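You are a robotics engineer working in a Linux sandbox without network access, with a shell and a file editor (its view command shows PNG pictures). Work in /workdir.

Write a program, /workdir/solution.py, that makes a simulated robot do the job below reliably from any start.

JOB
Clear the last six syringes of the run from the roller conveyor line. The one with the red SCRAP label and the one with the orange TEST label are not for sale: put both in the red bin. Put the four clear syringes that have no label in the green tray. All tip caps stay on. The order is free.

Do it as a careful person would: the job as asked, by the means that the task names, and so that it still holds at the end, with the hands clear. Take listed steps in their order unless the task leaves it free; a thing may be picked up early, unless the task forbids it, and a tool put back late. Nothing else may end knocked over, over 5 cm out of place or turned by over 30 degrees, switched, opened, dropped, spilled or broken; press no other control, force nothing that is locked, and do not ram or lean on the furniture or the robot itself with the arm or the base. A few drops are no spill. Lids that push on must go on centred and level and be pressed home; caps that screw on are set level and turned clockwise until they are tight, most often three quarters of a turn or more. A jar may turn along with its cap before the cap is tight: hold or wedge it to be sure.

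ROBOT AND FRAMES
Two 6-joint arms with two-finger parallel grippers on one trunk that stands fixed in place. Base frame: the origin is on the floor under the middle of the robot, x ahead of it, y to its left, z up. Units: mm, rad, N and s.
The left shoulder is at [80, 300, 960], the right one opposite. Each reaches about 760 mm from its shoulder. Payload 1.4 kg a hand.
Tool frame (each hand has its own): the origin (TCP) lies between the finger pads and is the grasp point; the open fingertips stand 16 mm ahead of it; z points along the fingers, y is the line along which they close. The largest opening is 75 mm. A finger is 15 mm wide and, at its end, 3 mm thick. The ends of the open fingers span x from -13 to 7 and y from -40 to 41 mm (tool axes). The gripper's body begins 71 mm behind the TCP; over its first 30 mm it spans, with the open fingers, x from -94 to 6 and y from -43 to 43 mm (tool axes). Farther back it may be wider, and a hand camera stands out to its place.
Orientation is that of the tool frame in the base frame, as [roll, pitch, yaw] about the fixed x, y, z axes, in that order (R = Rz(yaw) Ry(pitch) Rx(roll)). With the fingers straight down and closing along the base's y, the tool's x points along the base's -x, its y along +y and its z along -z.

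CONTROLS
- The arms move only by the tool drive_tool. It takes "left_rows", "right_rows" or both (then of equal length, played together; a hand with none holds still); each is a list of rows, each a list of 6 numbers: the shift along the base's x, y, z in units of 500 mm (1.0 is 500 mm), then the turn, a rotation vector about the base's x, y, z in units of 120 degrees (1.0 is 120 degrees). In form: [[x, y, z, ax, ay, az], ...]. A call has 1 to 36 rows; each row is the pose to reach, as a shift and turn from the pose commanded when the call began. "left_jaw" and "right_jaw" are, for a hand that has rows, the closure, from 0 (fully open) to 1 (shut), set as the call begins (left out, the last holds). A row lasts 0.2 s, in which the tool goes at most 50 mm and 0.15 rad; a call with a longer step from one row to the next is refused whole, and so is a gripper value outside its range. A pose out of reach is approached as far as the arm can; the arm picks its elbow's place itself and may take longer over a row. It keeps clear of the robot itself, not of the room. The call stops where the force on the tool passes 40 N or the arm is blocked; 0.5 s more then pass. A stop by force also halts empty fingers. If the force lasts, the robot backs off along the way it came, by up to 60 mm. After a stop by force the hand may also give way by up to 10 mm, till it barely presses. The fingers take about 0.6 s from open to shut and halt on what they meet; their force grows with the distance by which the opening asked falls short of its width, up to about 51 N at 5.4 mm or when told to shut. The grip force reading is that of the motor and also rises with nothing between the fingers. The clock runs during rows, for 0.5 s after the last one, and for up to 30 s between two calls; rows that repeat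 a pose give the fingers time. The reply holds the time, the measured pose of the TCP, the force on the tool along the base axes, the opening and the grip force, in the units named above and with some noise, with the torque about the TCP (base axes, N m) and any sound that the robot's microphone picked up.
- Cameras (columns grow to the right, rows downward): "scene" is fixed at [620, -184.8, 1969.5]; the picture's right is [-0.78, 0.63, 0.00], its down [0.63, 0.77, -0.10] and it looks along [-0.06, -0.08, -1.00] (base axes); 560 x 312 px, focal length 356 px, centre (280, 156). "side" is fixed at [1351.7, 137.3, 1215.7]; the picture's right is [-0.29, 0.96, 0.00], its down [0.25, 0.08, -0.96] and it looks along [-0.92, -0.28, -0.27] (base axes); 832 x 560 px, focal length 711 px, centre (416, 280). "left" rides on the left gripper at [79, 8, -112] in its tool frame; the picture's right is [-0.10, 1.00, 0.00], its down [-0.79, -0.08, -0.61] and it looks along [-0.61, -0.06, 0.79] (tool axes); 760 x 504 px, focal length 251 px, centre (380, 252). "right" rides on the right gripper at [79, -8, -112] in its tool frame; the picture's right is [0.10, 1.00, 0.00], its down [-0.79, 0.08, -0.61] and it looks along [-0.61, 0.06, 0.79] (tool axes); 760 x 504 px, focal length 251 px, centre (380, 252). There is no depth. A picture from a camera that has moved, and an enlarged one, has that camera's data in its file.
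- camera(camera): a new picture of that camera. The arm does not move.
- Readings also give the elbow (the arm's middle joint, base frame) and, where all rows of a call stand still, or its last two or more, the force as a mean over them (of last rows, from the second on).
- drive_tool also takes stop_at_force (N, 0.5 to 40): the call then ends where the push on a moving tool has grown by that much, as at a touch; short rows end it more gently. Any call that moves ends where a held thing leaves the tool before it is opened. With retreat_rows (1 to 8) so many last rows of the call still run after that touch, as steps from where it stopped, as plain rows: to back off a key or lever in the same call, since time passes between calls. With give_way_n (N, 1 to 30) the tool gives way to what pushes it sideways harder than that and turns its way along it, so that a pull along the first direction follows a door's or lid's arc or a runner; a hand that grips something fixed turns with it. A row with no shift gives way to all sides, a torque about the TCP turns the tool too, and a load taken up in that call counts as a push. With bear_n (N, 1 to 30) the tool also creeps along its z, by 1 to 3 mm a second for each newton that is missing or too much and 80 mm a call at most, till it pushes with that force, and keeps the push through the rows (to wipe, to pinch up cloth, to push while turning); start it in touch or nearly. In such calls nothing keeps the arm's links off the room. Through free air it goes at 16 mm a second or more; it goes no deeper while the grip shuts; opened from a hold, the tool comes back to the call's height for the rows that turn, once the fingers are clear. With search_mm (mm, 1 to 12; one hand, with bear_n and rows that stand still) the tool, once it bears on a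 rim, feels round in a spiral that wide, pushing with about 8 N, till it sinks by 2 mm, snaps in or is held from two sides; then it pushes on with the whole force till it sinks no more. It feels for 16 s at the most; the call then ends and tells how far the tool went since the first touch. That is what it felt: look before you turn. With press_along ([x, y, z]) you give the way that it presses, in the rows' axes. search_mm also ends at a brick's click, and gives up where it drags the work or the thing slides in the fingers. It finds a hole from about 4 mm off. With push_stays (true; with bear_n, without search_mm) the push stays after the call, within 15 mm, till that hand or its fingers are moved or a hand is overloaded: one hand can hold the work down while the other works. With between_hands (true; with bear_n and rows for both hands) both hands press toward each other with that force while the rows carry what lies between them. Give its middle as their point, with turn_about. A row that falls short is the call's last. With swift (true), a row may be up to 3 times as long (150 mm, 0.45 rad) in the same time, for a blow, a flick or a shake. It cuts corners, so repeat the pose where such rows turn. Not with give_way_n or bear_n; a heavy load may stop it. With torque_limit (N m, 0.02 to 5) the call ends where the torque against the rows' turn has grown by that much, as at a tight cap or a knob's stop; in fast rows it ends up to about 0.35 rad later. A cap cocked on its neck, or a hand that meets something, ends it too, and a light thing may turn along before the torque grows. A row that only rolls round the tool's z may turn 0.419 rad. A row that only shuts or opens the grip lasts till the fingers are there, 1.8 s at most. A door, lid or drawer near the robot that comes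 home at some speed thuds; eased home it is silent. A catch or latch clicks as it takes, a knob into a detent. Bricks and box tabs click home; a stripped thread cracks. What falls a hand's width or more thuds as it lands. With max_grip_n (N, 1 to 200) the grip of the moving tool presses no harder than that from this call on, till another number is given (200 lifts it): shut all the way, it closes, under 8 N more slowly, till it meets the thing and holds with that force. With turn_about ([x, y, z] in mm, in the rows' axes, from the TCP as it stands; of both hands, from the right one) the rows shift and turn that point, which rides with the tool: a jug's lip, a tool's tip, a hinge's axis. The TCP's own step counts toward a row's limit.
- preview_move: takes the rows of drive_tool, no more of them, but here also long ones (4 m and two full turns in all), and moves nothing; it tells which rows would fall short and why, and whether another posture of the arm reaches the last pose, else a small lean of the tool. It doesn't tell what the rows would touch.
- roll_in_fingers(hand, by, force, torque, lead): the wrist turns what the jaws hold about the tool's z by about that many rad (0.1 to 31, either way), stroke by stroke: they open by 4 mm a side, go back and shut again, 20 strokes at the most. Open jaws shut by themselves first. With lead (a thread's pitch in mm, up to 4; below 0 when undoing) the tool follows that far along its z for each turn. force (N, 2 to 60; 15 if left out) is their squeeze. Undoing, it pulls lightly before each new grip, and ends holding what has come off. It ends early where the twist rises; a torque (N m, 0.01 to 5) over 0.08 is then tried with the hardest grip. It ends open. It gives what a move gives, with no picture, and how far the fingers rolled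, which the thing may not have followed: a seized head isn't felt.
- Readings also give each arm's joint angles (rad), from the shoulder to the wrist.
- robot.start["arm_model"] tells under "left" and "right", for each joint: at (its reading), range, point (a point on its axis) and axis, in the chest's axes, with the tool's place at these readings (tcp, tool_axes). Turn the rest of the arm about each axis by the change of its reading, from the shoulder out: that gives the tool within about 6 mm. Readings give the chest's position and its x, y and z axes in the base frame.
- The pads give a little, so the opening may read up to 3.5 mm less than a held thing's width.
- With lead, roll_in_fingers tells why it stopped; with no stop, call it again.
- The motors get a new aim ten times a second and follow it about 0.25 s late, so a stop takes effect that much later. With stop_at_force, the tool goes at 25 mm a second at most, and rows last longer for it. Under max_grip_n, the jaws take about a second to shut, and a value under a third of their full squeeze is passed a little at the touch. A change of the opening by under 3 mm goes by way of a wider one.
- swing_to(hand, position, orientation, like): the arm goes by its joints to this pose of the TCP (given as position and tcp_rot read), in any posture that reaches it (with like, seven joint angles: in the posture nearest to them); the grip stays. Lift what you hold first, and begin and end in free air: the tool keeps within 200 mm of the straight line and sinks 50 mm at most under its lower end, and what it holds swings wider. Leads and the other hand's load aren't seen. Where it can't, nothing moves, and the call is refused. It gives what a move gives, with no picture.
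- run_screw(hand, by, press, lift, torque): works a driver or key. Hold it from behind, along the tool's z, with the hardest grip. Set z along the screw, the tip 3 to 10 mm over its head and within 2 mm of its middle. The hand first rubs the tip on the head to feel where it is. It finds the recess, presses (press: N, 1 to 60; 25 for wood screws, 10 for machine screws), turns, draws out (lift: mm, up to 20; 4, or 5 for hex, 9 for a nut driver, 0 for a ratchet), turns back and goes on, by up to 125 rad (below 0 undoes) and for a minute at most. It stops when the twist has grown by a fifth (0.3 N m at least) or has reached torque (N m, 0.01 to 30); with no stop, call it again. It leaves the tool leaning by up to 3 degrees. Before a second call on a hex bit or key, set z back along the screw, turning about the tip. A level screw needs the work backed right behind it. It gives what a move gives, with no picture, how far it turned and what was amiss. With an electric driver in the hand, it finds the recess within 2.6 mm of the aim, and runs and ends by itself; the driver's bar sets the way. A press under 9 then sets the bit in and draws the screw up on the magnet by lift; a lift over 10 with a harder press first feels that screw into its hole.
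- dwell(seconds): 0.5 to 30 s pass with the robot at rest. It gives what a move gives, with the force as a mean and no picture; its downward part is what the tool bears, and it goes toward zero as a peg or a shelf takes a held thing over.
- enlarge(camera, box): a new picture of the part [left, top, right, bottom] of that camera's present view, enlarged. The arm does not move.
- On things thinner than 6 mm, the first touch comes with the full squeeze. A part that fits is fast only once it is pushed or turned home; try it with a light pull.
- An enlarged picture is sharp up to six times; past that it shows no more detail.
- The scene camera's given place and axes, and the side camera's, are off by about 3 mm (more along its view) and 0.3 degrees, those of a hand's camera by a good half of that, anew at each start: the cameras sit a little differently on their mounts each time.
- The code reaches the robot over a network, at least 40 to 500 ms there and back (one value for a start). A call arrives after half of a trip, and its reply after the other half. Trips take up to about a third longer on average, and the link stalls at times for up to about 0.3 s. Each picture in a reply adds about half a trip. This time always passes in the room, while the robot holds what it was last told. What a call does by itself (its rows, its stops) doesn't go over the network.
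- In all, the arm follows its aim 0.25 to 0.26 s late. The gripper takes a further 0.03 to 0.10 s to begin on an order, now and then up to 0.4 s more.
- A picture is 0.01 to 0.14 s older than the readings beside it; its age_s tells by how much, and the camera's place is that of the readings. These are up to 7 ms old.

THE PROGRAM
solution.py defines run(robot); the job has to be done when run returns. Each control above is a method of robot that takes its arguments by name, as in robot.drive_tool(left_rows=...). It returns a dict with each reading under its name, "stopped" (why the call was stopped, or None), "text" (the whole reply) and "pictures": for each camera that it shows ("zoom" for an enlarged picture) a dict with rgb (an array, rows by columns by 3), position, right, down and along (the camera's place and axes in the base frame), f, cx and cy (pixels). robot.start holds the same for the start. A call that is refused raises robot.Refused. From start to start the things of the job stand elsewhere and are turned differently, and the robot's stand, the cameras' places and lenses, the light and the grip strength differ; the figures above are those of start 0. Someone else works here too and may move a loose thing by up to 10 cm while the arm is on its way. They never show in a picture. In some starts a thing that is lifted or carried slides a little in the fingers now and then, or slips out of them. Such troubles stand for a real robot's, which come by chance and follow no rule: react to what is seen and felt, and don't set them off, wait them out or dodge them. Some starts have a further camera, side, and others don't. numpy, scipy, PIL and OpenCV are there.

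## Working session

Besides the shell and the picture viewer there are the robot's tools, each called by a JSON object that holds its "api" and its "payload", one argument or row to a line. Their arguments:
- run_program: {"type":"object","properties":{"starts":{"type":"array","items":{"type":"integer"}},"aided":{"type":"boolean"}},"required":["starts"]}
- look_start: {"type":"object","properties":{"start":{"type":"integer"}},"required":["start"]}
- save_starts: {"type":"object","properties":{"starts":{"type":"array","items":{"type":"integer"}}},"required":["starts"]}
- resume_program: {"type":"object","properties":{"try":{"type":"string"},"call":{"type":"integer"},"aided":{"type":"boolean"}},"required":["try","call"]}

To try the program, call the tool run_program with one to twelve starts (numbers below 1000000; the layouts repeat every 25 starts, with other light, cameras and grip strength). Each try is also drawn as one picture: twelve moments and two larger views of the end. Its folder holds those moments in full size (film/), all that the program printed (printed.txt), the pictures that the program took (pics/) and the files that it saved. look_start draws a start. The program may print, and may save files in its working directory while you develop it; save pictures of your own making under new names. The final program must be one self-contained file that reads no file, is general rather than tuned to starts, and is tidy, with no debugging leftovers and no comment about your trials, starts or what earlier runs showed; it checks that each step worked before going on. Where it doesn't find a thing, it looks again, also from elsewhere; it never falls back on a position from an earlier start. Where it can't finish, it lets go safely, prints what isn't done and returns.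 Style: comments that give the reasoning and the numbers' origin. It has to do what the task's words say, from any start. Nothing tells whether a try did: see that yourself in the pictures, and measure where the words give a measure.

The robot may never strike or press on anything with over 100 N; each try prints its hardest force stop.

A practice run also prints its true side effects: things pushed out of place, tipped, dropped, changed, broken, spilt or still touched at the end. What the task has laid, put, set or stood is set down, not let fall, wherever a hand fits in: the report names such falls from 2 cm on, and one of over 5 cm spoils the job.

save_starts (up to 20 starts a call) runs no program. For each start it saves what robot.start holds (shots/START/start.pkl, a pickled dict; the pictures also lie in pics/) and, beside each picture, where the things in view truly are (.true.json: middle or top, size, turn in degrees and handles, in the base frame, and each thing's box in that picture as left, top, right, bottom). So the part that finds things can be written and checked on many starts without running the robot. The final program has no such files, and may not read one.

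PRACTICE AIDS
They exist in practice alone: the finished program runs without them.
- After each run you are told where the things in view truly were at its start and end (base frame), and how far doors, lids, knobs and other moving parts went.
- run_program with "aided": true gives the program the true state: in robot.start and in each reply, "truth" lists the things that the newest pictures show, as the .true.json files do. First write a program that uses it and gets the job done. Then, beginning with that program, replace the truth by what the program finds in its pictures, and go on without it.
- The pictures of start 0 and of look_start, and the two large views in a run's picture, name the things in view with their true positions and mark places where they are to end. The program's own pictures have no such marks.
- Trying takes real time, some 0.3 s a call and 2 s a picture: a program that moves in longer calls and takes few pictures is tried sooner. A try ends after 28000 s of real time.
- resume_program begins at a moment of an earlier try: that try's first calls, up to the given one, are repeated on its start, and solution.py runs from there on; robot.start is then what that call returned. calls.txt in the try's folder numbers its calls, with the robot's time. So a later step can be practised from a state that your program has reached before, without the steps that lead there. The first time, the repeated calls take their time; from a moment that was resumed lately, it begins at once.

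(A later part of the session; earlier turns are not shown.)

```bash
cd /workdir; cat src/e_survey.py src/f_motion.py
```

```text
# ---------------------------------------------------------------- finding things from above

# The part of the room that the right arm can work in, with a border (lowest and highest x, y).
AREA = np.array([[0.0, -850.0], [1000.0, 350.0]])


def sharpened(robot, picture, points, zoom=3):
    """The scene camera's picture, larger, with enlarged tiles pasted in wherever these points are."""
    size = np.array(picture["rgb"].shape[1::-1])
    whole = dict(picture, rgb=cv2.resize(picture["rgb"], None, fx=zoom, fy=zoom),
                 **{key: zoom * picture[key] for key in ("f", "cx", "cy")})
    view, tile = View(picture), size // zoom
    for corner in tile * np.unique(np.minimum(view.pixels(points[view.shows(points)]) // tile, zoom - 1), axis=0):
        part = robot.enlarge(camera="scene", box=[int(v) for v in (*corner, *(corner + tile))])["pictures"]["zoom"]
        scale = whole["f"] / part["f"]
        left, top = np.array([whole["cx"] - scale * part["cx"], whole["cy"] - scale * part["cy"]]) - zoom * corner
        warp = np.array([[scale, 0, left + (scale - 1) / 2], [0, scale, top + (scale - 1) / 2]])
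        rgb = cv2.warpAffine(part["rgb"], warp, tuple(map(int, zoom * tile)), borderMode=cv2.BORDER_REPLICATE)
        (x0, y0), (x1, y1) = np.int32([zoom * corner, zoom * (corner + tile)])
        # Each tile has an exposure of its own.
        gain = whole["rgb"][y0:y1, x0:x1].mean((0, 1)) / rgb.mean((0, 1))
        whole["rgb"][y0:y1, x0:x1] = np.clip(rgb * gain, 0, 255)
    return View(whole)


class Plan:
    """A level plane of a view, resampled as a map: columns along x, rows along y."""

    def __init__(self, view, z, cell, area=AREA):
        self.cell = cell
        x, y = np.meshgrid(*(np.arange(low, high, cell) for low, high in area.T))
        self.points = np.stack([x, y, np.full(x.shape, z)], -1)
        self.px, self.seen = view.pixels(self.points), view.shows(self.points)
        self.features = sample(view.features, self.px)

    def match(self, image, pattern, radius, headings):
        """How well pattern(x, y), a function of a thing's own axes, fits at each place, and at
        which of the headings it fits best there."""
        n = int(radius / self.cell)
        x, y = np.meshgrid(*[np.arange(-n, n + 1) * self.cell] * 2)
        image = np.float32(image * self.seen)
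        best, best_heading = np.full(image.shape, -np.inf), np.zeros(image.shape)
        for heading in headings:
            c, s = np.cos(heading), np.sin(heading)
            kernel = np.float32(pattern(c * x + s * y, c * y - s * x))
            score = cv2.filter2D(image, -1, kernel / kernel[kernel > 0].sum(), borderType=cv2.BORDER_CONSTANT)
            best_heading[score > best] = heading
            best = np.maximum(best, score)
        return best, best_heading

    def peak(self, score, heading):
        at = np.unravel_index(score.argmax(), score.shape)
        return score[at], level(*self.points[at], heading[at])


def find_box(view, box):
    """The pose of a box, or None: a patch of its colour and size, with none of that colour round it."""
    plan = Plan(view, TABLE_Z + 0.7 * box.size[2], 4.0)
    colour = plan.features[..., box.channel]
    colour = ramp(colour - np.median(colour[plan.seen]), 0.25 * box.tint, 0.75 * box.tint)
    # Closing bridges the syringes that may lie in it.
    colour = cv2.morphologyEx(colour, cv2.MORPH_CLOSE, cv2.getStructuringElement(cv2.MORPH_ELLIPSE, (9, 9)))

    def pattern(x, y):
        outside = np.maximum(abs(x) - box.size[0] / 2, abs(y) - box.size[1] / 2)
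        return (outside < 0) - 1.0 * ((outside >= 0) & (outside < 24))

    score, T = plan.peak(*plan.match(colour, pattern, 150, np.arange(0, 180, 5) * DEG))
    T[2, 3] = TABLE_Z
    fit = fit_edges(view, lambda move: box_edges(view, move @ T, box, 4),
                    twists(8 * T[:3, :2].T, [5 * DEG * UP]), T[:3, 3])
    return fit.move @ T if score > 0.4 and fit.support > 0.45 else None


def find_line(view, near):
    """The frame of the conveyor by the point `near`, or None. Eleven rollers in a row, blue with
    dark gaps, are matched; nothing else in the room has their pitch."""
    plan = Plan(view, ROLLER_Z + 3, 3.0)
    blueness = plan.features[..., BLUE] - plan.features[..., LIGHT]
    stripes = np.clip(blueness - np.median(blueness[plan.seen]), 0, 0.4)

    def pattern(x, y):
        return np.cos(2 * np.pi * y / PITCH) * (abs(x) < ROLLER_HALF) * (abs(y) < 5.5 * PITCH)

    score, T = plan.peak(*plan.match(stripes, pattern, 185, np.arange(0, 180, 2) * DEG))
    T[2, 3] = ROLLER_Z
    # Follow the rollers there in steps, so that the error of the heading cannot add up.
    goal = round(place_in(T, near)[1] / PITCH)
    for step in (0, goal // 2, goal - goal // 2):
        T = T @ level(0, step * PITCH, 0, 0)
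        fit = fit_edges(view, lambda move: outlines(view, rollers(move @ T, -10, 10), 4),
                        twists([9 * T[:3, 0], 5 * T[:3, 1]], [1.5 * DEG * UP]), T[:3, 3])
        T = fit.move @ T
    return T if score > 0.025 and fit.support > 0.3 else None


def standing_out(view, cell, before):
    """For each pixel, from 0 to 1, how far it stands out as a syringe would: light on the rollers,
    colourless in a box, and elsewhere different from an earlier view of the cell (if any)."""
    band = carry(cell.line, np.array([(x, y, VALLEY_Z - ROLLER_Z) for x in (-GAP_HALF, GAP_HALF) for y in (-700, 700)]))
    region = painted(view, [[polyline(band[[0, 1, 3, 2]], 40)]] + [[box_solid(T, box)] for box, T in cell.boxes.items()])
    features, image = view.features, np.zeros(region.shape, np.float32)
    if before is not None:
        old_view, old_things = before
        # The running median takes out shadows and changes of the exposure.
        change = np.uint8(np.clip(128 + 100 * (features - old_view.features)[..., :3], 0, 255))
        change = cv2.absdiff(change, cv2.medianBlur(change, 61)).max(-1) / 100
        bare = (region == 0) & (cv2.dilate(painted(old_view, [old_things]), np.ones((7, 7))) == 0)
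        image = cv2.blur(ramp(change, 0.05, 0.15), (3, 3)) * bare
    light = features[..., LIGHT][region == 1]
    image[region == 1] = ramp(light - np.median(light), 0.2, 0.55) if light.size else 0
    for number, box in enumerate(cell.boxes, 2):
        inside = cv2.erode(np.uint8(region == number), np.ones((5, 5))) > 0
        if inside.any():
            colour, light = features[..., box.channel][inside], features[..., LIGHT][inside]
            # The hand is colourless too, but dark.
            image[inside] = (ramp((np.percentile(colour, 60) - colour) / box.tint, 0.4, 0.8)
                             * ramp(light - np.median(light), -0.7, -0.45))
    return np.float32(image)


def spot_syringes(view, cell, before, foot):
    """Scores and rough poses of what looks like a syringe, on a plane between all their heights."""
    plan = Plan(view, 882.0, 2.0)
    image = sample(standing_out(view, cell, before), plan.px)

    def pattern(x, y):
        radius = np.select([x < -HALF_LENGTH, x < -65, x < 35, x < HALF_LENGTH], [-5, FLANGE_R, BARREL_R, 4], -5)
        return np.select([abs(y) < radius, (abs(y) < radius + 7) & (abs(x) < HALF_LENGTH + 6)], [1.0, -0.8], 0)

    score, heading = plan.match(image, pattern, 84, np.arange(0, 360, 5) * DEG)
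    score *= cell.within_bounds(plan.points) & (np.linalg.norm(plan.points - foot, axis=-1) < FARTHEST)
    for _ in range(2 * COUNT):
        best, T = plan.peak(score, heading)
        if best < 0.27:
            return
        yield best, T
        # Matches that lie along this one, or cross it, are the same syringe again.
        local = place_in(T, plan.points)
        across = abs(np.sin(heading - heading_of(T)))
        score[(abs(local[..., 0]) < 130) & (abs(local[..., 1]) < 14 + 50 * across)] = 0


def label_share(view, T):
    """The share of the barrel's middle that is red or orange."""
    x, y = grid(np.arange(-32, 8, 1.5), [-5, -2.5, 0, 2.5, 5])
    points = carry(T, np.c_[x, y, np.sqrt(BARREL_R ** 2 - y ** 2)])
    return float(np.mean(sample(view.features, view.pixels(points)[None])[0, :, RED] > 0.3))


def find_syringes(view, cell, before, foot):
    """The spots at which a syringe's outline is found too, whichever way round fits better.
    Glints on the rollers and the edges of the rails pass one of the two tests, but not both."""
    for score, rough in spot_syringes(view, cell, before, foot):
        ways = [cell.resting(rough @ level(along, 0, 0, flip), view.eye) for along in (-16, 0, 16) for flip in (0, np.pi)]
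        fit, T = max(((cell.fit_syringe(view, T, 7), T) for T in ways), key=lambda pair: pair[0].support)
        note("spot", (fit.move @ T)[:3, 3].round(), round(heading_of(T) / DEG), "%.2f %.2f %.2f L%.2f" % (score, fit.support, fit.weakest, label_share(view, fit.move @ T)))
        if score * fit.support > 0.24:
            T = cell.resting(fit.move @ T, view.eye)
            yield Syringe(T, label_share(view, T) > 0.15)


# ---------------------------------------------------------------- moving the arm

# Friction holds each joint this far (rad) behind its command, in the way that it last turned;
# fitted to commanded and read poses.
DEAD_BAND = np.array([2.0, 13.0, 7.0, 5.5, 4.5, 4.0]) / 1000


class Trouble(Exception):
    """Something is not as planned, and the cell has to be looked at again."""


class Arm:
    """The right arm. Its methods take real poses. The readings are off from those by a shift and
    by a twist; the twist comes from sagging joints and so swings round with the first joint."""

    def __init__(self, robot):
        self.robot, self.reach = robot, Reach(robot.start)
        self.shift, self.twist = np.zeros(3), np.eye(3)
        self.note(robot.start)
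        self.aim, self.lag = self.reading, np.zeros(6)
        view = View(robot.start["pictures"]["right"])
        self.camera = np.linalg.inv(self.reading) @ view.camera
        self.mount = self.find_mount(view)

    def find_mount(self, view):
        """How far the hand's camera sits from its given place, from where it shows the fingers."""
        def fingers(move):
            edges = outlines(view, [(hand_solids(move @ self.reading, self.width), LIGHT, -5.0)], 4)
            return edges.only(place_in(move @ self.reading, edges.points)[:, 2] > -50)

        fit = fit_edges(view, fingers, twists(2 * np.eye(3)), self.reading[:3, 3])
        return shifted(np.eye(4), -fit.move[:3, 3] @ self.reading[:3, :3] * (fit.support > 0.4))

    def note(self, reply):
        self.reading = pose(Rotation.from_euler("xyz", reply["right_tcp_rot"]).as_matrix(), reply["right_position"])
        self.width = reply["right_width"]

    def twist_at(self, T):
        swing = about(2, self.reach.bearing(T[..., :3, 3]))
        return swing @ self.twist @ np.swapaxes(swing, -1, -2)

    @property
    def pose(self):
        return pose(self.twist_at(self.reading) @ self.reading[:3, :3], self.reading[:3, 3] + self.shift)

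    def is_at(self, T):
        """Take T, as found in a picture, for the tool's real pose."""
        swing = about(2, self.reach.bearing(self.reading[:3, 3]))
        self.twist = swing.T @ T[:3, :3] @ self.reading[:3, :3].T @ swing
        self.shift = T[:3, 3] - self.reading[:3, 3]

    def as_read(self, T):
        return pose(np.swapaxes(self.twist_at(T), -1, -2) @ T[..., :3, :3], T[..., :3, 3] - self.shift)

    def look(self):
        """A new picture from the hand's camera; its given place is also the newest reading."""
        view = View(self.robot.camera(camera="right")["pictures"]["right"])
        self.reading = view.camera @ np.linalg.inv(self.camera)
        self.place(view)
        return view

    def place(self, view):
        view.camera = self.pose @ self.mount @ self.camera

    def play(self, aims, step=25.0, wait=0, **options):
        """Command these poses in turn, then stay for `wait` rows. A row takes at most `step` mm and
        0.1 rad. Near full stretch a small move whips the elbow round and the hand swings far off
        its readings, so rows are shortened there, as the inverse root of the stretch left."""
        path = [self.aim]
        for aim in self.reach.leaned(np.array(aims), 2.5):
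            start = path[-1]
            shift, spin = aim[:3, 3] - start[:3, 3], turn_of(aim[:3, :3] @ start[:3, :3].T)
            parts = np.linspace(0, 1, int(max(4 * np.linalg.norm(shift), 1000 * np.linalg.norm(spin))) + 2)[1:, None]
            path += list(pose(turn(parts * spin) @ start[:3, :3], start[:3, 3] + parts * shift))
        path = np.array(path)
        effort = np.max([np.linalg.norm(np.diff(path[:, :3, 3], axis=0), axis=1) / step,
                         np.linalg.norm(np.diff(path[:, :3, :3], axis=0), axis=(1, 2)) / np.sqrt(2) / 0.1,
                         50 * abs(np.diff(np.maximum(self.reach.joints(path)[1], 3) ** -0.5))], 0).cumsum()
        marks = np.linspace(0, effort[-1], int(effort[-1]) + 2)[1:-1]
        path = path[[*np.searchsorted(effort, marks) + 1] + [-1] * (1 + wait)]
        for part in np.array_split(path, len(path) // 36 + 1):
            rows = np.c_[(part[:, :3, 3] - self.aim[:3, 3]) / 500,
                         turn_of(part[:, :3, :3] @ self.aim[:3, :3].T) / (120 * DEG)]
            reply = self.robot.drive_tool(right_rows=rows.tolist(), **options)
            self.note(reply)
            for change in np.diff(self.reach.joints(np.array([self.aim, *part]))[0], axis=0):
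                self.lag = np.clip(self.lag + change, -DEAD_BAND, DEAD_BAND)
            # A call that ends early or falls short leaves the command where the tool has got to.
            self.aim = self.reading if reply["stopped"] or "out of reach" in reply["text"] else part[-1]
            if reply["stopped"]:
                raise Trouble(f"a move was stopped ({reply['stopped']})")

    def grip(self, opening):
        self.play([self.aim], wait=4, right_jaw=float(np.clip(1 - opening / 75, 0, 1)), max_grip_n=GRIP_FORCE)

    def creep(self, T):
        """A short way to a pose, to within about 2 mm. The command keeps its present lead over the
        tool, which bears the arm's weight, and crosses the dead band of each joint that turns back."""
        goal, now, aim = self.reach.joints(np.array([*self.reach.leaned(self.as_read(T[None]), 4), self.reading, self.aim]))[0]
        lag = np.clip(self.lag + 4 * (goal - now), -DEAD_BAND, DEAD_BAND)
        change = self.reach.tool(aim + goal - now + lag - self.lag) @ np.linalg.inv(self.reach.tool(aim))
        self.play([change @ self.aim], step=10.0, wait=1)

    def rise(self, height):
        """Straight up from where the tool is, leaning no more than its reach demands."""
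        self.play(self.reach.leaned(shifted(self.reading, np.outer(np.linspace(0, height, 6)[2:], UP)), 6), step=12.0)

    def angles(self, T):
        """The tool's heading (from the bearing of the arm's foot), pitch and roll: see tool_turn."""
        heading, roll, pitch = Rotation.from_matrix(T[:3, :3] @ about(0, np.pi)).as_euler("ZXY")
        return np.array([wrap(heading - self.reach.bearing(T[:3, 3])), -pitch, roll])

    def travel(self, goal, blocks, load=np.zeros((0, 3)), **options):
        """To a pose by way of free air, as low as the blocks allow for the hand and for its load
        (points in the tool frame). The tool leans outward where it could not reach otherwise."""
        start, a, b = self.pose, self.angles(self.pose), self.angles(goal)
        n = int(max(np.linalg.norm(goal[:3, 3] - start[:3, 3]) / 20, np.abs(b - a).max() / 0.08)) + 2
        places, (heading, pitch, roll) = np.linspace(start[:3, 3], goal[:3, 3], n), np.linspace(a, b, n).T
        path = pose(tool_turn(heading + self.reach.bearing(places), pitch, roll), places)
        points = np.concatenate([hand_points(self.width), load])
        for _ in range(2):
            read = self.reach.leaned(self.as_read(path), SLACK)
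            leaned = pose(self.twist_at(path) @ read[:, :3, :3], path[:, :3, 3])
            lift = np.maximum(lift_needed(carry(leaned, points), TRAVEL_GAP, blocks), 0)
            # Rise early and sink late, at no more than 15 mm a row.
            apart = abs(np.subtract.outer(np.arange(n), np.arange(n)))
            path[:, 2, 3] += (lift - 15 * np.maximum(apart - 1, 0)).max(1)
        self.play(self.reach.leaned(self.as_read(path), SLACK), **options)
```

```bash
cd /workdir; cat src/g_plan.py
```

```text
# ---------------------------------------------------------------- choosing grasps and releases

@dataclass(frozen=True)
class Pinch:
    places: tuple       # where along the syringe, from its middle
    thickness: float    # of what is pinched there
    opening: float      # on the way down
    depth: float        # of the fingertips below the barrel's axis
    press: float        # how far beyond that they are commanded
    roll: float         # the most degrees by which the hand may lean sideways to gain reach


BARREL_PLACES = (-30, -15, 0, 12, 22)
# In a valley the fingertips can get no lower than the crowns of the two rollers, so they are set
# down on these. With more roll, the lower one would stop short of the barrel's widest part.
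IN_VALLEY = Pinch(BARREL_PLACES, 2 * BARREL_R, 34.0, 1.5, 7.0, 7.5)
# Elsewhere they stop half way to the floor, and fit between the tray's ribs.
ON_FLAT = Pinch(BARREL_PLACES, 2 * BARREL_R, 25.0, 5.0, 0.0, 25.0)
# The cap juts out over the rail, so a leaning hand can get round it. It then bears only the
# syringe's own weight, on a short way to a valley where the barrel can be reached.
BY_CAP = Pinch((52, 58), 7.5, 18.0, 3.0, 6.0, 30.0)
LET_GO_OPENING = 25.0   # 3.5 mm a side off the barrel
HOVER = 45.0            # mm over a grasp, from where the hand's camera checks it
LOAD = np.concatenate([revolved(np.eye(4), [(x, r)])[::3] for x, r in
                       [(-75, 12), (-67, FLANGE_R)] + [(x, BARREL_R) for x in (-50, -30, -10, 10, 30)]
                       + [(x, 4) for x in (45, 60, 75)]])


def spots_in(cell, box, foot):
    """Poses in which a syringe may be laid into a box, and what each costs. The side away from
    the arm's foot is filled first, so that the leaning hand need not reach over the others."""
    T = cell.boxes[box]
    if box is TRAY:
        # The outer lanes are aimed at 2 mm inward, to give the flange as much room as the barrel.
        x, y, heading = grid([0], [-1.5 * LANE + 2, -0.5 * LANE, 0.5 * LANE, 1.5 * LANE - 2], [0, np.pi])
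    else:
        x, y, heading, flip = grid([-5, 0, 5], np.arange(-37.5, 38, 7.5), np.arange(-30, 31, 6) * DEG, [0, np.pi])
        heading = heading + flip
    spots = level(x, y, WALL + LYING, heading)
    room = np.array(box.size[:2]) / 2 - WALL - abs(carry(spots, LOAD)[..., :2]).max(1)
    fits = room.min(1) > (8 if box is BIN else 0)
    spots, room = T @ spots[fits], room[fits]
    cost = 30 * cell.crowd(spots, 0.6 * LANE) - 0.03 * np.linalg.norm(spots[:, :3, 3] - foot, axis=1)
    if box is BIN:
        cost += 0.7 * np.maximum(14 - room, 0).sum(1) + 10 * abs(np.sin(heading_of(spots) - heading_of(T)))
    return spots, cost - cost.min()


def free_valleys(cell, foot):
    """Poses in which a syringe may be laid back on the rollers, and what each costs: best are
    those a little over half the arm's reach away, where any grasp can be made."""
    valley, heading = grid(np.arange(-12, 12) + 0.5, [0, np.pi])
    spots = cell.line @ level(0, valley * PITCH, VALLEY_Z - ROLLER_Z, heading)
    return spots, 200 * cell.crowd(spots, 1.5 * PITCH) + 0.1 * abs(np.linalg.norm(spots[:, :3, 3] - foot, axis=1) - 500)


def pinches(facing, along, pitch, depth):
    """Tool poses in the frame of a syringe, with the fingertips' lowest corner `depth` mm below
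    its axis and `along` mm from its middle."""
    R = tool_turn(facing, pitch, 0)
    corner = TIP + np.multiply.outer(-np.sign(pitch), [FINGER_FRONT[-1], 0, 0])
    return pose(R, np.stack(np.broadcast_arrays(along, 0, -depth), -1) - np.einsum("nij,nj->ni", R, corner))


def rolled(syringes, holds, rolls):
    """Tool poses for every syringe pose, hold and roll about the syringe's axis, in that order."""
    return syringes[:, None, None] @ pose(about(0, rolls), np.zeros(3)) @ holds[:, None]


def reach_cost(arm, tools, rise):
    """Small for poses that are well within reach, also `rise` mm higher; infinite out of reach."""
    slack = np.minimum(*(arm.reach.slack(arm.as_read(shifted(tools, up * UP))) for up in (0, rise)))
    return np.where(slack > 4, 0.5 * np.maximum(SLACK + 6 - slack, 0) + 40 / np.maximum(slack, 4), np.inf)


def clearance(tools, opening, blocks, at_tips):
    """How far tool poses must rise for the hand to be clear, by `at_tips` mm at the fingertips.
    The tool's turn is known to a few degrees, so the margin grows with the distance from them."""
    points = hand_points(opening)
    margin = at_tips + 0.06 * np.linalg.norm(points - TIP, axis=1)
    return np.concatenate([lift_needed(carry(part, points), margin, blocks)
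                           for part in np.array_split(tools, len(tools) // 2000 + 1)])


def releases(arm, cell, place, holds, near=None):
    """For each hold, the best way to lay its syringe down at a place: cost, tool pose and spot.
    The cost is mostly the height in mm from which the syringe has to be let go; if the hand is
    already there, the way from its pose `near` counts too."""
    spots, spot_cost = free_valleys(cell, arm.reach.foot) if place is LINE else spots_in(cell, place, arm.reach.foot)
    rolls = np.arange(-48, 49, 6) * DEG
    tools = rolled(spots, holds, rolls)
    cost = reach_cost(arm, tools, place.size[2] + TRAVEL_GAP) + spot_cost[:, None, None] + 6 * rolls ** 2
    if near is not None:
        cost += 0.05 * np.linalg.norm(tools[..., :2, 3] - near[:2, 3], axis=-1)
        cost += 4 * np.linalg.norm(tools[..., :3, :3] - near[:3, :3], axis=(-2, -1))
    blocks = cell.blocks()
    lift = np.zeros(cost.shape) + (2.0 if place is LINE else lift_needed(carry(spots, LOAD), 2.0, blocks)[:, None, None])
    # Only the promising poses are worth the test of the whole hand. The fingertips must stay over
    # the tray's ribs: opened within a lane, they would wedge there and lift the tray.
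    fair = cost + lift < (cost + lift).min((0, 2), keepdims=True) + 45
    lift[fair] = np.maximum(lift[fair], clearance(tools[fair], LET_GO_OPENING, blocks, 3.5))
    cost = np.where(fair, cost + lift + 2 * np.maximum(lift - 14, 0), np.inf)
    choices = []
    for hold in range(len(holds)):
        spot, roll = np.unravel_index(cost[:, hold].argmin(), cost[:, hold].shape)
        choices.append((cost[spot, hold, roll], shifted(tools[spot, hold, roll], lift[spot, hold, roll] * UP), spots[spot]))
    return choices


def choose_grasp(arm, cell, syringe, pinch):
    """The tool pose for picking a syringe up, in its frame, or None. The pitch stays in the hold
    and decides how the hand can lean in the box, so grasp and release are chosen together.
    Beyond 45 degrees of pitch the hand's camera would come down to the conveyor's cover."""
    facing, along, pitch = grid([0, np.pi], pinch.places, np.arange(-45, 21, 7.5) * DEG)
    holds, rolls = pinches(facing, along, pitch, pinch.depth), np.arange(-pinch.roll, pinch.roll + 1, 2.5) * DEG
    tools = rolled(syringe.pose[None], holds, rolls)[0]
    cost = reach_cost(arm, tools, 20) + 2.5 * abs(rolls) / DEG
    cost += (0.004 * (along + 10) ** 2 + 16 * (pitch + 15 * DEG) ** 2)[:, None]
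    able = np.isfinite(cost)
    hindered = np.maximum(clearance(tools[able], pinch.opening, cell.blocks(syringe), -0.5), 0)
    cost[able] += np.where(hindered < 12, 10 * hindered, np.inf)
    best = np.argsort(cost.min(1))[:20]
    best = best[np.isfinite(cost.min(1)[best])]
    if not len(best):
        return None
    choices = releases(arm, cell, LINE if pinch is BY_CAP else syringe.box, holds[best])
    hold = best[np.argmin(cost.min(1)[best] + [min(choice[0], 500) for choice in choices])]
    note("chose", round(along[hold]), round(pitch[hold] / DEG), "yaw", 0, "roll", round(rolls[cost[hold].argmin()] / DEG), "cost %.0f" % cost[hold].min())
    return np.linalg.inv(syringe.pose) @ tools[hold, cost[hold].argmin()]
```

```bash
cd /workdir; cat src/h_job.py
```

```text
# ---------------------------------------------------------------- the job

# Places from the arm's foot at which the folded arm hides nothing of the work from above.
PARKS = ([180, 100], [150, 190])


class Job:
    def __init__(self, robot):
        self.robot, self.arm, self.cell = robot, Arm(robot), Cell()
        self.held = None        # the syringe in the fingers; its pose is where it was picked up
        self.hold = None        # the tool's pose in the frame of that syringe
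        self.pinch = IN_VALLEY  # how it is held
        self.errors = {}        # the hand's error as last measured at the conveyor and at each box
        self.before = None      # the first view of the whole cell, and the things that it showed
        self.tries = []         # the places at which a syringe was reached for, and how

    # ---- looking at the whole cell

    def folded(self, offset, z, pitch):
        place = np.append(self.arm.reach.foot[:2] + offset, z)
        return pose(tool_turn(self.arm.reach.bearing(place), pitch, 0), place)

    def scene_view(self):
        x, y = grid(*(np.arange(low, high, 40) for low, high in AREA.T))
        points = np.c_[x, y, np.full(len(x), LINE_TOP)]
        points = points[np.linalg.norm(points - self.arm.reach.foot, axis=1) < FARTHEST + HALF_LENGTH]
        if self.cell.complete:
            points = points[self.cell.within_bounds(points)]
        return sharpened(self.robot, self.robot.camera(camera="scene")["pictures"]["scene"], points)

    def overviews(self, known):
        """Views of the cell, each from elsewhere, with the earlier view to compare it with."""
        arm = self.arm
        if self.held:
            # A syringe waits low over the rollers, in case it slips.
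            self.carry_to(shifted(self.release_at(LINE), HOVER * UP), known)
            yield self.scene_view(), None
            return
        for offset in PARKS:
            arm.travel(self.folded(offset, 1020, -20 * DEG), known.blocks())
            yield self.scene_view(), self.before
        for bearing in np.array([25, -15, -55]) * DEG:
            arm.travel(self.folded(330 * np.array([np.cos(bearing), np.sin(bearing)]), 1080, -10 * DEG), [], right_jaw=0.0)
            view = arm.look()
            if self.cell.complete:
                self.locate_hand(view, LINE, 7, 3, spread=12)
            yield view, None

    def survey(self):
        """Find the boxes and the syringes anew, and look from elsewhere while any is missing."""
        known, foot = self.cell, self.arm.reach.foot
        cell = Cell(known.line, known.blocked)
        if self.held:
            # The hand will hide part of the conveyor, so what lay there is taken to lie there still.
            cell.syringes = [s for s in known.syringes if known.over_line(s.pose[:3, 3])]
        for view, before in self.overviews(known):
            for box in (TRAY, BIN):
                T = None if box in cell.boxes else find_box(view, box)
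                if T is not None:
                    cell.boxes[box] = T
            if cell.line is None and TRAY in cell.boxes:
                cell.line = find_line(view, (cell.boxes[TRAY][:3, 3] + foot) / 2)
            if not cell.complete:
                continue
            self.cell = cell
            for syringe in find_syringes(view, cell, before, foot):
                is_hidden = self.held and cell.over_line(syringe.pose[:3, 3])
                if len(cell.syringes) < COUNT and not is_hidden and not any(map(syringe.coincides, cell.syringes)):
                    cell.syringes.append(syringe)
            self.before = self.before or (view, [box_solid(T, box) for box, T in cell.boxes.items()]
                                          + [solid for s in cell.syringes for solid in syringe_solids(s.pose)])
            note("survey", len(cell.syringes), [(*T[:2, 3].round().tolist(), round(heading_of(T) / DEG)) for T in cell.boxes.values()])
            if len(cell.syringes) == COUNT:
                break
        if not cell.complete:
            raise Trouble("the conveyor, the tray or the bin was not found")

    # ---- looking with the hand's camera

    def load(self):
        return carry(np.linalg.inv(self.hold), LOAD) if self.held else np.zeros((0, 3))

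    def visible_in(self, view, with_load=True, with_bin=False):
        """A filter that drops the edges which the hand, its load or the bin may cover."""
        solids = hand_solids(self.arm.pose, self.arm.width)
        if with_bin:
            solids.append(box_solid(self.cell.boxes[BIN], BIN))
        if with_load and self.held:
            solids += syringe_solids(self.arm.pose @ np.linalg.inv(self.hold))
        return uncovered(view, solids)

    def landmark_edges(self, view, landmark, move, spread):
        """The edges of a box, or of the rollers by the hand and of the syringes between them."""
        cell, tool = self.cell, self.arm.pose[:3, 3]
        if landmark is not LINE:
            inside = [solid for s in cell.syringes if cell.box_round(s.pose[:3, 3]) is landmark
                      for solid in syringe_solids(move @ s.pose)]
            # The bin's rim is above its syringes, but they hide the tray's ribs.
            return uncovered(view, inside * (landmark is TRAY))(box_edges(view, move @ cell.boxes[landmark], landmark))
        middle = round(place_in(cell.line, tool)[1] / PITCH)
        near = [s for s in cell.syringes if cell.in_valley(s.pose)
                and abs(place_in(cell.line, s.pose[:3, 3])[1] / PITCH - middle) < spread + 1]
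        edges = outlines(view, rollers(move @ cell.line, middle - spread, middle + spread)
                         + [(syringe_solids(move @ s.pose), LIGHT, 4.0) for s in near])
        return edges and Cell(move @ cell.line).above_covers(edges, view.eye)

    def locate_hand(self, view, landmark, mm, degrees, spread=4):
        """Correct the hand's pose by a thing whose place is known; tells whether it was found."""
        visible = self.visible_in(view, with_bin=landmark is TRAY)
        fit = fit_edges(view, lambda move: visible(self.landmark_edges(view, landmark, move, spread)),
                        twists(mm * np.eye(3), degrees * DEG * np.eye(3)), self.arm.pose[:3, 3], restarts=16)
        if fit.support < 0.55 or (landmark is not LINE and fit.weakest < 0.15):
            return False
        self.arm.is_at(np.linalg.inv(fit.move) @ self.arm.pose)
        self.arm.place(view)
        return True

    def sight(self, landmark, rough=False, needed=True):
        """Find the hand by the conveyor or a box. After a long move it may be off by some 7 mm
        and 3 degrees, after a short one by a third of that."""
        view = self.arm.look()
        if self.locate_hand(view, landmark, *((7, 3) if rough else (2.5, 1))):
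            self.errors[landmark] = self.arm.shift, self.arm.twist
        elif needed:
            raise Trouble(f"the {landmark.name} does not look as expected")
        return view

    def expect_error_of(self, landmark):
        self.arm.shift, self.arm.twist = self.errors.get(landmark, (self.arm.shift, self.arm.twist))

    def sight_syringe(self, view, syringe, rough=False):
        """Correct a syringe's pose; from above, it may even have been seen the wrong way round."""
        ways = [syringe.pose] + [syringe.pose @ level(0, 0, 0, np.pi)] * rough
        fits = [self.cell.fit_syringe(view, T, 8 if rough else 3, self.visible_in(view)) for T in ways]
        fit, T = max(zip(fits, ways), key=lambda pair: pair[0].support + 0.1 * (pair[1] is syringe.pose))
        if fit.support < 0.55:
            raise Trouble("a syringe is not where it was")
        syringe.pose = fit.move @ T

    def sight_load(self, view):
        """Measure how the syringe sits in the fingers; it can slide and swivel between the pads."""
        self.check_grip()
        tool, visible = self.arm.pose, self.visible_in(view, with_load=False)
        believed, pinched = tool @ np.linalg.inv(self.hold), carry(tool, TIP[None])[0]
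        along, across, upward = believed[:3, 0], tool[:3, 1], believed[:3, 2]
        freedom = twists([2 * along, 0.7 * upward, 0.2 * across], [1.5 * DEG * across, DEG * upward])

        def fit_from(slide, swivel, yaw):
            R = turn((swivel * across + yaw * upward) * DEG)
            T = pose(R, pinched - R @ pinched) @ shifted(believed, slide * along)
            fit = fit_edges(view, lambda move: visible(outlines(view, [(syringe_solids(move @ T), ANY, 3.5)], 3)),
                            freedom, pinched)
            # Seen almost end on, many poses look alike; a big change needs better evidence.
            return fit.support - 0.1 * any((slide, swivel, yaw)) - 0.003 * np.hypot(slide, swivel), fit.move @ T

        support, T = fit_from(0, 0, 0)
        first = support
        if support < 0.75:
            starts = grid(np.arange(-18, 19, 9), np.arange(-18, 19, 6), [-4, 0, 4])
            support, T = max(map(fit_from, *starts), key=lambda pair: pair[0])
        note('load', '%.2f %.2f' % (first, support), place_in(believed, T[:3, 3]).round(1), (turn_of(believed[:3, :3].T @ T[:3, :3]) / DEG).round(1))
        if support < 0.6:
            raise Trouble("the syringe sits askew in the fingers")
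        self.hold = np.linalg.inv(T) @ tool

    # ---- moving a syringe

    def is_gripping(self):
        """The pads give a little, so the opening reads up to 3.5 mm less than what they hold."""
        return -4 < self.arm.width - self.pinch.thickness < 1.5

    def check_grip(self):
        if not self.is_gripping():
            raise Trouble("the syringe is not between the fingers")

    def pick(self, syringe, pinch):
        arm, cell = self.arm, self.cell
        landmark, in_valley = cell.landmark_by(syringe), cell.in_valley(syringe.pose)

        def over(height):
            return shifted(syringe.pose @ grasp, height * UP)

        for _ in range(3):
            grasp, planned = choose_grasp(arm, cell, syringe, pinch), syringe.pose
            if grasp is None:
                raise Trouble("the fingers cannot get at a syringe")
            arm.travel(over(HOVER), cell.blocks(), right_jaw=1 - pinch.opening / 75)
            self.sight_syringe(self.sight(landmark, rough=True, needed=in_valley), syringe, rough=True)
            if planned[:3, 0] @ syringe.pose[:3, 0] > 0.95 and arm.reach.slack(arm.as_read(over(10))) > 3:
                break
        note("grasp", (arm.angles(over(0)) / DEG).round(), grasp[0, 3].round(), arm.reach.slack(arm.as_read(over(0))).round())
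        arm.play([arm.as_read(over(28))])
        # The fingertips pass the syringe with 3 to 8 mm to spare, so they must be within 3 mm.
        for height in (20, 16, 13):
            arm.creep(over(height))
            self.sight_syringe(self.sight(landmark, needed=in_valley), syringe)
            if abs(place_in(over(height), arm.pose[:3, 3])[1]) < 3:
                break
        arm.creep(over(9))
        arm.creep(over(-pinch.press))
        note("pressed", (arm.pose[:3, 3] - over(0)[:3, 3]).round(1))
        self.pinch = pinch
        arm.grip(0)
        note("shut", arm.width, (arm.pose[:3, 3] - over(0)[:3, 3]).round(1))
        self.check_grip()
        # The pads centre the syringe between them, but touch too little of it to turn it.
        local = np.linalg.inv(arm.pose) @ syringe.pose
        pinched = local[:3, 3] + local[:3, 0] * place_in(local, TIP)[0]
        self.held, self.hold = syringe, np.linalg.inv(shifted(local, [0, -pinched[1], 0]))
        cell.syringes.remove(syringe)
        arm.rise(HOVER)
        self.check_grip()
        # Shut on the cap, the fingers hide the whole syringe from the hand's camera.
        if pinch is not BY_CAP:
            self.sight_load(arm.look())

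    def carry_to(self, goal, cell):
        """Carry the syringe along the conveyor and over the table, not across the gap to the floor.
        The hand stays higher than the bin near the boxes, since these may have been moved."""
        arm = self.arm
        blocks = cell.blocks() + [block(T, 0, 0, 200, 200, TABLE_Z + box.size[2]) for box, T in cell.boxes.items()]
        ends = [place for place in (arm.pose[:3, 3], goal[:3, 3]) if cell.over_line(place)]
        if len(ends) == 1:
            across, _, height = place_in(cell.line, ends[0])
            corner = carry(cell.line, np.array([[across, place_in(cell.line, cell.boxes[TRAY][:3, 3])[1], height]]))[0]
            way = polyline([ends[0], corner], 10)
            way = way[np.linalg.norm((way - arm.reach.foot)[:, :2], axis=1) < 580]
            if len(way) > 3:
                on_line = arm.pose if cell.over_line(arm.pose[:3, 3]) else goal
                arm.travel(pose(on_line[:3, :3], way[-1]), cell.blocks(), self.load())
        arm.travel(goal, blocks, self.load())
        self.check_grip()

    def set_down(self, release):
        """Lower the syringe, let go and draw the hand out. The joints are soft, so a collision
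        shows as a lag long before the force reading tells; short steps keep it to a few newtons."""
        arm = self.arm
        top = arm.pose[2, 3] - release[2, 3]
        for height in np.linspace(top, 0, int(top / 13) + 2)[1:]:
            # A joint that merely sticks comes along at the second attempt.
            for _ in range(2):
                arm.creep(shifted(release, height * UP))
                note("down", (arm.pose[:3, 3] - release[:3, 3] - height * UP).round(1))
                if arm.pose[2, 3] < release[2, 3] + height + 6:
                    break
            else:
                self.cell.blocked.append((release @ np.linalg.inv(self.hold))[:3, 3])
                raise Trouble("something is in the way of the syringe")
        self.check_grip()
        arm.grip(LET_GO_OPENING)
        note("opened", arm.width)
        if arm.width < LET_GO_OPENING - 1.2:
            # Something holds the fingers from outside, and would be lifted along.
            arm.grip(arm.width - 3.2)
        self.held = None
        arm.rise(top + 20)

    def release_at(self, place, near=None):
        arm = self.arm
        (cost, release, spot), = releases(arm, self.cell, place, self.hold[None], near)
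        note("release", round(min(cost, 999)), ((release @ np.linalg.inv(self.hold))[:3, 3] - spot[:3, 3]).round(1), (arm.angles(release) / DEG).round(), arm.reach.slack(arm.as_read(release)).round())
        if not np.isfinite(cost):
            raise Trouble(f"the {place.name} is out of reach")
        return release

    def put(self):
        arm, cell, box = self.arm, self.cell, self.held.box
        self.expect_error_of(box)
        release = self.release_at(box)
        self.carry_to(release, cell)
        self.sight_load(self.sight(box, rough=True))
        release = self.release_at(box, release)
        for _ in range(3):
            # Half way through the gap over the rim, the joints already bear as they will at the end.
            arm.travel(shifted(release, 20 * UP), cell.blocks(), self.load())
            arm.creep(pose(release[:3, :3], np.append(release[:2, 3], arm.pose[2, 3] - TRAVEL_GAP / 2)))
            self.sight_load(self.sight(box))
            release = self.release_at(box, release)
            if np.linalg.norm(release[:2, 3] - arm.pose[:2, 3]) < 6:
                break
        self.set_down(release)

    def lay_back(self):
        """Lay the syringe on the rollers, to take hold of it anew."""
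        self.expect_error_of(LINE)
        release = self.release_at(LINE)
        self.carry_to(shifted(release, HOVER * UP), self.cell)
        self.sight(LINE, rough=True, needed=False)
        self.set_down(release)

    def let_go(self):
        """The last resort: lower the syringe onto whatever lies below, feeling for it, and open."""
        for _ in range(15):
            height = self.arm.pose[2, 3]
            self.arm.creep(shifted(self.arm.pose, -10 * UP))
            if self.arm.pose[2, 3] > height - 3:
                break
        self.held = None
        self.back_off()

    def back_off(self):
        """After a trouble: keep a syringe that is still held well, let go of anything else, and rise."""
        if not (self.held and self.is_gripping()):
            self.held = None
            self.arm.grip(max(self.arm.width + 8, LET_GO_OPENING))
        self.arm.rise(np.clip(TABLE_Z + BIN_SIZE[2] + HOVER - self.arm.pose[2, 3], 10, None))

    # ---- the whole

    def next_pick(self):
        """The misplaced syringe to take next and its pinch, or None. Those by the tray go first, so
        that none is carried over another. What was missed twice waits; so does a fetch by the
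        cap, which needs free valleys."""
        cell, options = self.cell, []
        for syringe in (s for s in cell.syringes if not cell.is_done(s)):
            place = syringe.pose[:3, 3]
            for pinch in (IN_VALLEY, BY_CAP) if cell.in_valley(syringe.pose) else (ON_FLAT,):
                tried = sum(np.linalg.norm(place - old) < 15 and how is pinch for old, how in self.tries)
                if tried < 4:
                    options.append(((tried // 2, pinch is BY_CAP, cell.beyond(TRAY, place)), syringe, pinch))
        for _, syringe, pinch in sorted(options, key=lambda option: option[0]):
            self.expect_error_of(cell.landmark_by(syringe))
            if choose_grasp(self.arm, cell, syringe, pinch) is not None:
                self.tries.append((syringe.pose[:3, 3], pinch))
                return syringe, pinch
        return None

    def step(self, troubles):
        """Look at the cell and move one syringe; tells whether there was any to move. After three
        troubles in a row, a syringe that is still held is laid down, to be taken anew."""
        self.survey()
        if self.held and troubles >= 3:
            self.lay_back()
            return True
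        if not self.held:
            chosen = self.next_pick()
            if chosen is None:
                return False
            note("---", chosen[0].pose[:3, 3].round(), chosen[0].labelled, chosen[1].thickness)
            self.pick(*chosen)
        if self.pinch is BY_CAP:
            self.lay_back()
        else:
            self.put()
        return True

    def attempt(self, action, *arguments):
        """The action's result, or None after a trouble, from which the hand has then backed off."""
        try:
            return action(*arguments)
        except (Trouble, self.robot.Refused) as trouble:
            print(f"Backing off, since {trouble}.")
            note("TROUBLE", trouble)
        with suppress(Trouble, self.robot.Refused):
            self.back_off()
        return None

    def work(self):
        troubles = 0        # in a row
        for _ in range(5 * COUNT):
            moved = self.attempt(self.step, troubles)
            if moved is False:
                return
            troubles = 0 if moved else troubles + 1
            if troubles >= 10:
                break
        if self.held:
            self.attempt(self.lay_back)
        if self.held:
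            self.attempt(self.let_go)
        self.attempt(self.survey)

    def report(self):
        for box, wanted in ((TRAY, 4), (BIN, 2)):
            there = sum(s.box is box and self.cell.is_done(s) for s in self.cell.syringes)
            print(f"{'Done' if there == wanted else 'NOT DONE'}: {there} of {wanted} syringes seen in the {box.name}.")


def run(robot):
    job = Job(robot)
    job.work()
    job.report()
```

```bash
cd /workdir; cat dev.py x_drop.py mk.sh ed.py nn.sh; cat tv.py t4.py t5.py; ls runs runs/017* | head -60
```

```text
# ---- development only
import pickle, time
LOG=[]; NOTE=[]; VERB=True
def note(*a):
    print('%5.1f'%NOW[0],*a,file=open('notes.txt','a'))
    if a[0] in ('CALL',): print('%5.1f'%NOW[0],*a)
NOW=[0.0]
class Spy:
    def __init__(s,r): s.r=r; s.start=r.start; s.Refused=r.Refused; s.truth=r.start.get('truth'); s.n=0
    def __getattr__(s,name):
        def call(**kw):
            r=getattr(s.r,name)(**kw); s.n+=1
            NOW[0]=r.get('time',NOW[0])
            if r.get('truth'): s.truth=r['truth']
            e={k:v for k,v in r.items() if k!='pictures'}; e['pics']={k:{**p,'rgb':cv2.imencode('.jpg',p['rgb'],[cv2.IMWRITE_JPEG_QUALITY,95,cv2.IMWRITE_JPEG_SAMPLING_FACTOR,cv2.IMWRITE_JPEG_SAMPLING_FACTOR_444])[1]} for k,p in (r.get('pictures') or {}).items()}
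            LOG.append(dict(n=s.n,name=name,kw=kw,**e))
            if r.get('stopped') or 'sound' in r.get('text','').lower() or 'hear' in r.get('text','').lower(): note('CALL',s.n,r.get('stopped'),r['text'][r['text'].find('heard'):][:60])
            return r
        return call
_fit=fit_edges; FITS=[]
def fit_edges(view,edges_at,freedom,pivot,restarts=0):
    import sys
    F=_fit(view,edges_at,freedom,pivot,restarts); who=sys._getframe(1).f_code.co_name
    if who in('locate_hand','fit_syringe'): who=sys._getframe(2).f_code.co_name+'*'
    if view.rgb.shape[1]>1000 or who.startswith('<gen'):
        if not who.startswith('<gen'): note(' fit -',who,'%.2f %.2f'%(F.support,F.weakest))
        return F
    im=view.rgb.copy(); e=edges_at(F.move)
    if e is not None and len(e.points):
        for p,r in zip(view.pixels(e.points),responses(view,e,2)[:,1:4].max(1)): cv2.circle(im,tuple(np.int32(np.round(p))),1,(0,255,0) if r>.25 else (255,0,255),-1)
    txt='%s %.2f %.2f %s %s'%(who,F.support,F.weakest,(carry(F.move,pivot[None])[0]-pivot).round(1),np.degrees(turn_of(F.move[:3,:3])).round(1))
    cv2.imwrite('fit%03d.jpg'%len(FITS),cv2.putText(im[...,::-1].copy(),'%d '%len(FITS)+txt,(5,im.shape[0]-8),0,.5,(0,255,255),1)); note(' fit',len(FITS),txt); FITS.append(txt)
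    return F
import copy
_look=Arm.look; JOB=[]; _init=Job.__init__
def init(s,r): JOB.append(s); _init(s,r)
def look(s):
    j=JOB[0]; v=_look(s); c=j.cell
    LOG[-1]['state']=copy.deepcopy(dict(shift=s.shift,twist=s.twist,width=s.width,hold=j.hold,held=j.held and (j.held.pose,j.held.labelled),line=c.line,boxes={b.name:T for b,T in c.boxes.items()},syr=[(y.pose,y.labelled) for y in c.syringes],fit=len(FITS))); return v
Arm.look=look; Job.__init__=init
_run=run
def run(robot):
    robot=Spy(robot)
    try: _run(robot)
    finally: pickle.dump(dict(start={k:v for k,v in robot.start.items()},log=LOG),open('log.pkl','wb'))

# ---- development only: open the fingers at a random moment of a carry
_play=Arm.play; _carry=Job.carry_to; DROP=dict(on=False,n=0); RND=np.random.default_rng()
def carry_to(s,goal,cell):
    DROP['on']=DROP['n']<5 and RND.random()<0.6
    try: _carry(s,goal,cell)
    finally: DROP['on']=False
def play(s,aims,step=25.0,wait=0,**o):
    if DROP['on'] and len(aims)>4 and (RND.random()<0.35 or not JOB[0].cell.over_line(aims[-1][:3,3]) or not JOB[0].cell.over_line(aims[0][:3,3])):
        k=int(RND.integers(1,len(aims)-1)); DROP['on']=False; DROP['n']+=1
        _play(s,aims[:k],step); note('CALL drop',s.pose[:3,3].round())
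        _play(s,aims[k:k+4],step,right_jaw=0.6); _play(s,[s.aim],wait=3,right_jaw=1.0); raise Trouble('dev drop')
    _play(s,aims,step,wait,**o)
Arm.play=play; Job.carry_to=carry_to
#!/bin/bash
cat src/*.py $@ > solution.py; python -m pyflakes solution.py 2>/dev/null; python -c "import ast;ast.parse(open('solution.py').read())"
def sub(p,*pairs):
    p='/workdir/src/'+[f for f in __import__('os').listdir('/workdir/src') if f.startswith(p)][0]; s=open(p).read()
    for a,b in pairs:
        assert s.count(a)==1,(p,a,s.count(a)); s=s.replace(a,b)
    open(p,'w').write(s)
#!/bin/bash
# nn.sh run start...: compact notes
r=$(printf %03d $1); shift
for s in "$@"; do echo "== $s"; grep -e chose -e shut -e TROUBLE -e '---' -e opened -e CALL -e 'survey [0-5]' runs/${r}_start$s/notes.txt | cut -c1-75 | sed 's/^ *[0-9.]* \(chose\|shut\|opened\)/\1/; s/yaw 0 //' | awk '{printf "%s | ", $0} /TROUBLE|opened/ {print ""}' | sed 's/  */ /g'; done
"tv.py run:start:k,k  top map of k-th scene survey with true syringe axes (aided) and notes' spots"
from sv import *
import re
def truth_syr(T):
    caps=[np.array(t['centre']) for t in T if t['name']=='tip cap']; out=[]
    for t in T:
        if t['name'].endswith('syringe'):
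            c=np.array(t['centre'],float); h=np.radians(t['yaw'])+np.pi/2; d=np.array([np.cos(h),np.sin(h),0])
            if t['name']!='syringe': d=-d
            for q in caps:
                if abs(np.linalg.norm(q-c)-66)<3 and abs(unit(q-c)@d)>0.9: d=unit(q-c)
            out.append((t['name'],c+9.5*d,d))
    return out
if __name__=='__main__':
    ims=[];tags=[]
    for a in sys.argv[1:]:
        r,s,ks=a.split(':'); st,L=getlog(int(r),int(s)); S=list(scenes(L)); print([(i,round(e['time'])if 'time' in e else e['n']) for i,(e,G) in enumerate(S)])
        for k in map(int,ks.split(',')):
            v=sharp(*S[k]); W=true_world(TR.things(int(s)%25)); c=W['tray'][:3,3]+[-40,-20,0]; T=level(*c,0)
            ims.append(topmap(v,v.rgb,T,w=420,h=560,z=885,res=1.0)); tags.append('%s %d'%(s,k))
    sheet(ims,3,'a',tags)
from sv import *
ims=[]
for a in sys.argv[1:]:
    r,s,k=map(int,a.split(':')); st,L=getlog(r,s); S=list(scenes(L)); v0=sharp(*S[0]); c=cell_of(v0); c.syringes=list(find_syringes(v0,c,None,FOOT))
    before=(v0,[box_solid(T_, box) for box, T_ in c.boxes.items()]+[solid for s_ in c.syringes for solid in syringe_solids(s_.pose)])
    v=sharp(*S[k]); c2=Cell(c.line); c2.boxes={b:find_box(v,b) for b in (TRAY,BIN)}; T=level(400,-380,0,0)
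    g=lambda im:cv2.cvtColor(np.uint8(np.clip(im,0,1)*255),cv2.COLOR_GRAY2RGB); o=dict(w=840,h=700,z=885,res=1.9)
    ims+=[topmap(v0,v0.rgb,T,**o),topmap(v,v.rgb,T,**o),g(topmap(v,standing_out(v,c2,before),T,**o))]
sheet(ims,3,'a')
from sv import *
ims=[]
for a in sys.argv[1:]:
    r,s,k=map(int,a.split(':')); st,L=getlog(r,s); S=list(scenes(L)); v=sharp(*S[k]); R=Reach(st)
    T=rd([e for e in L[:S[k][0]['n']] if e['name']=='drive_tool'][-1])
    m=painted(v,[R.solids(T)]); im=v.rgb.copy(); im[cv2.morphologyEx(m,cv2.MORPH_GRADIENT,np.ones((3,3)))>0]=(255,255,0)
    ims.append(topmap(v,im,level(300,-300,0,0),w=1100,h=800,z=885,res=2.4))
sheet(ims,3,'a')
runs:
003_start14
004_start14
005_start14
006_start14
007_start14
008_start0
008_start1
008_start2
008_start23
008_start3
008_start4
009_start1
010_start1
011_start25
011_start26
011_start27
011_start30
011_start32
011_start34
011_start38
011_start47
012_start25
012_start29
012_start30
012_start34
012_start38
012_start48
013_start50
013_start63
013_start75
013_start88
014_start50
014_start63
014_start75
015_start100
015_start113
015_start51
015_start52
015_start53
015_start54
016_start1
016_start2
016_start25
016_start9
017_start55
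017_start56
017_start57
017_start58
017_start59
017_start60
017_start61
017_start62
017_start64
017_start65
017_start66
017_start67

runs/017_start55:
calls.txt
```

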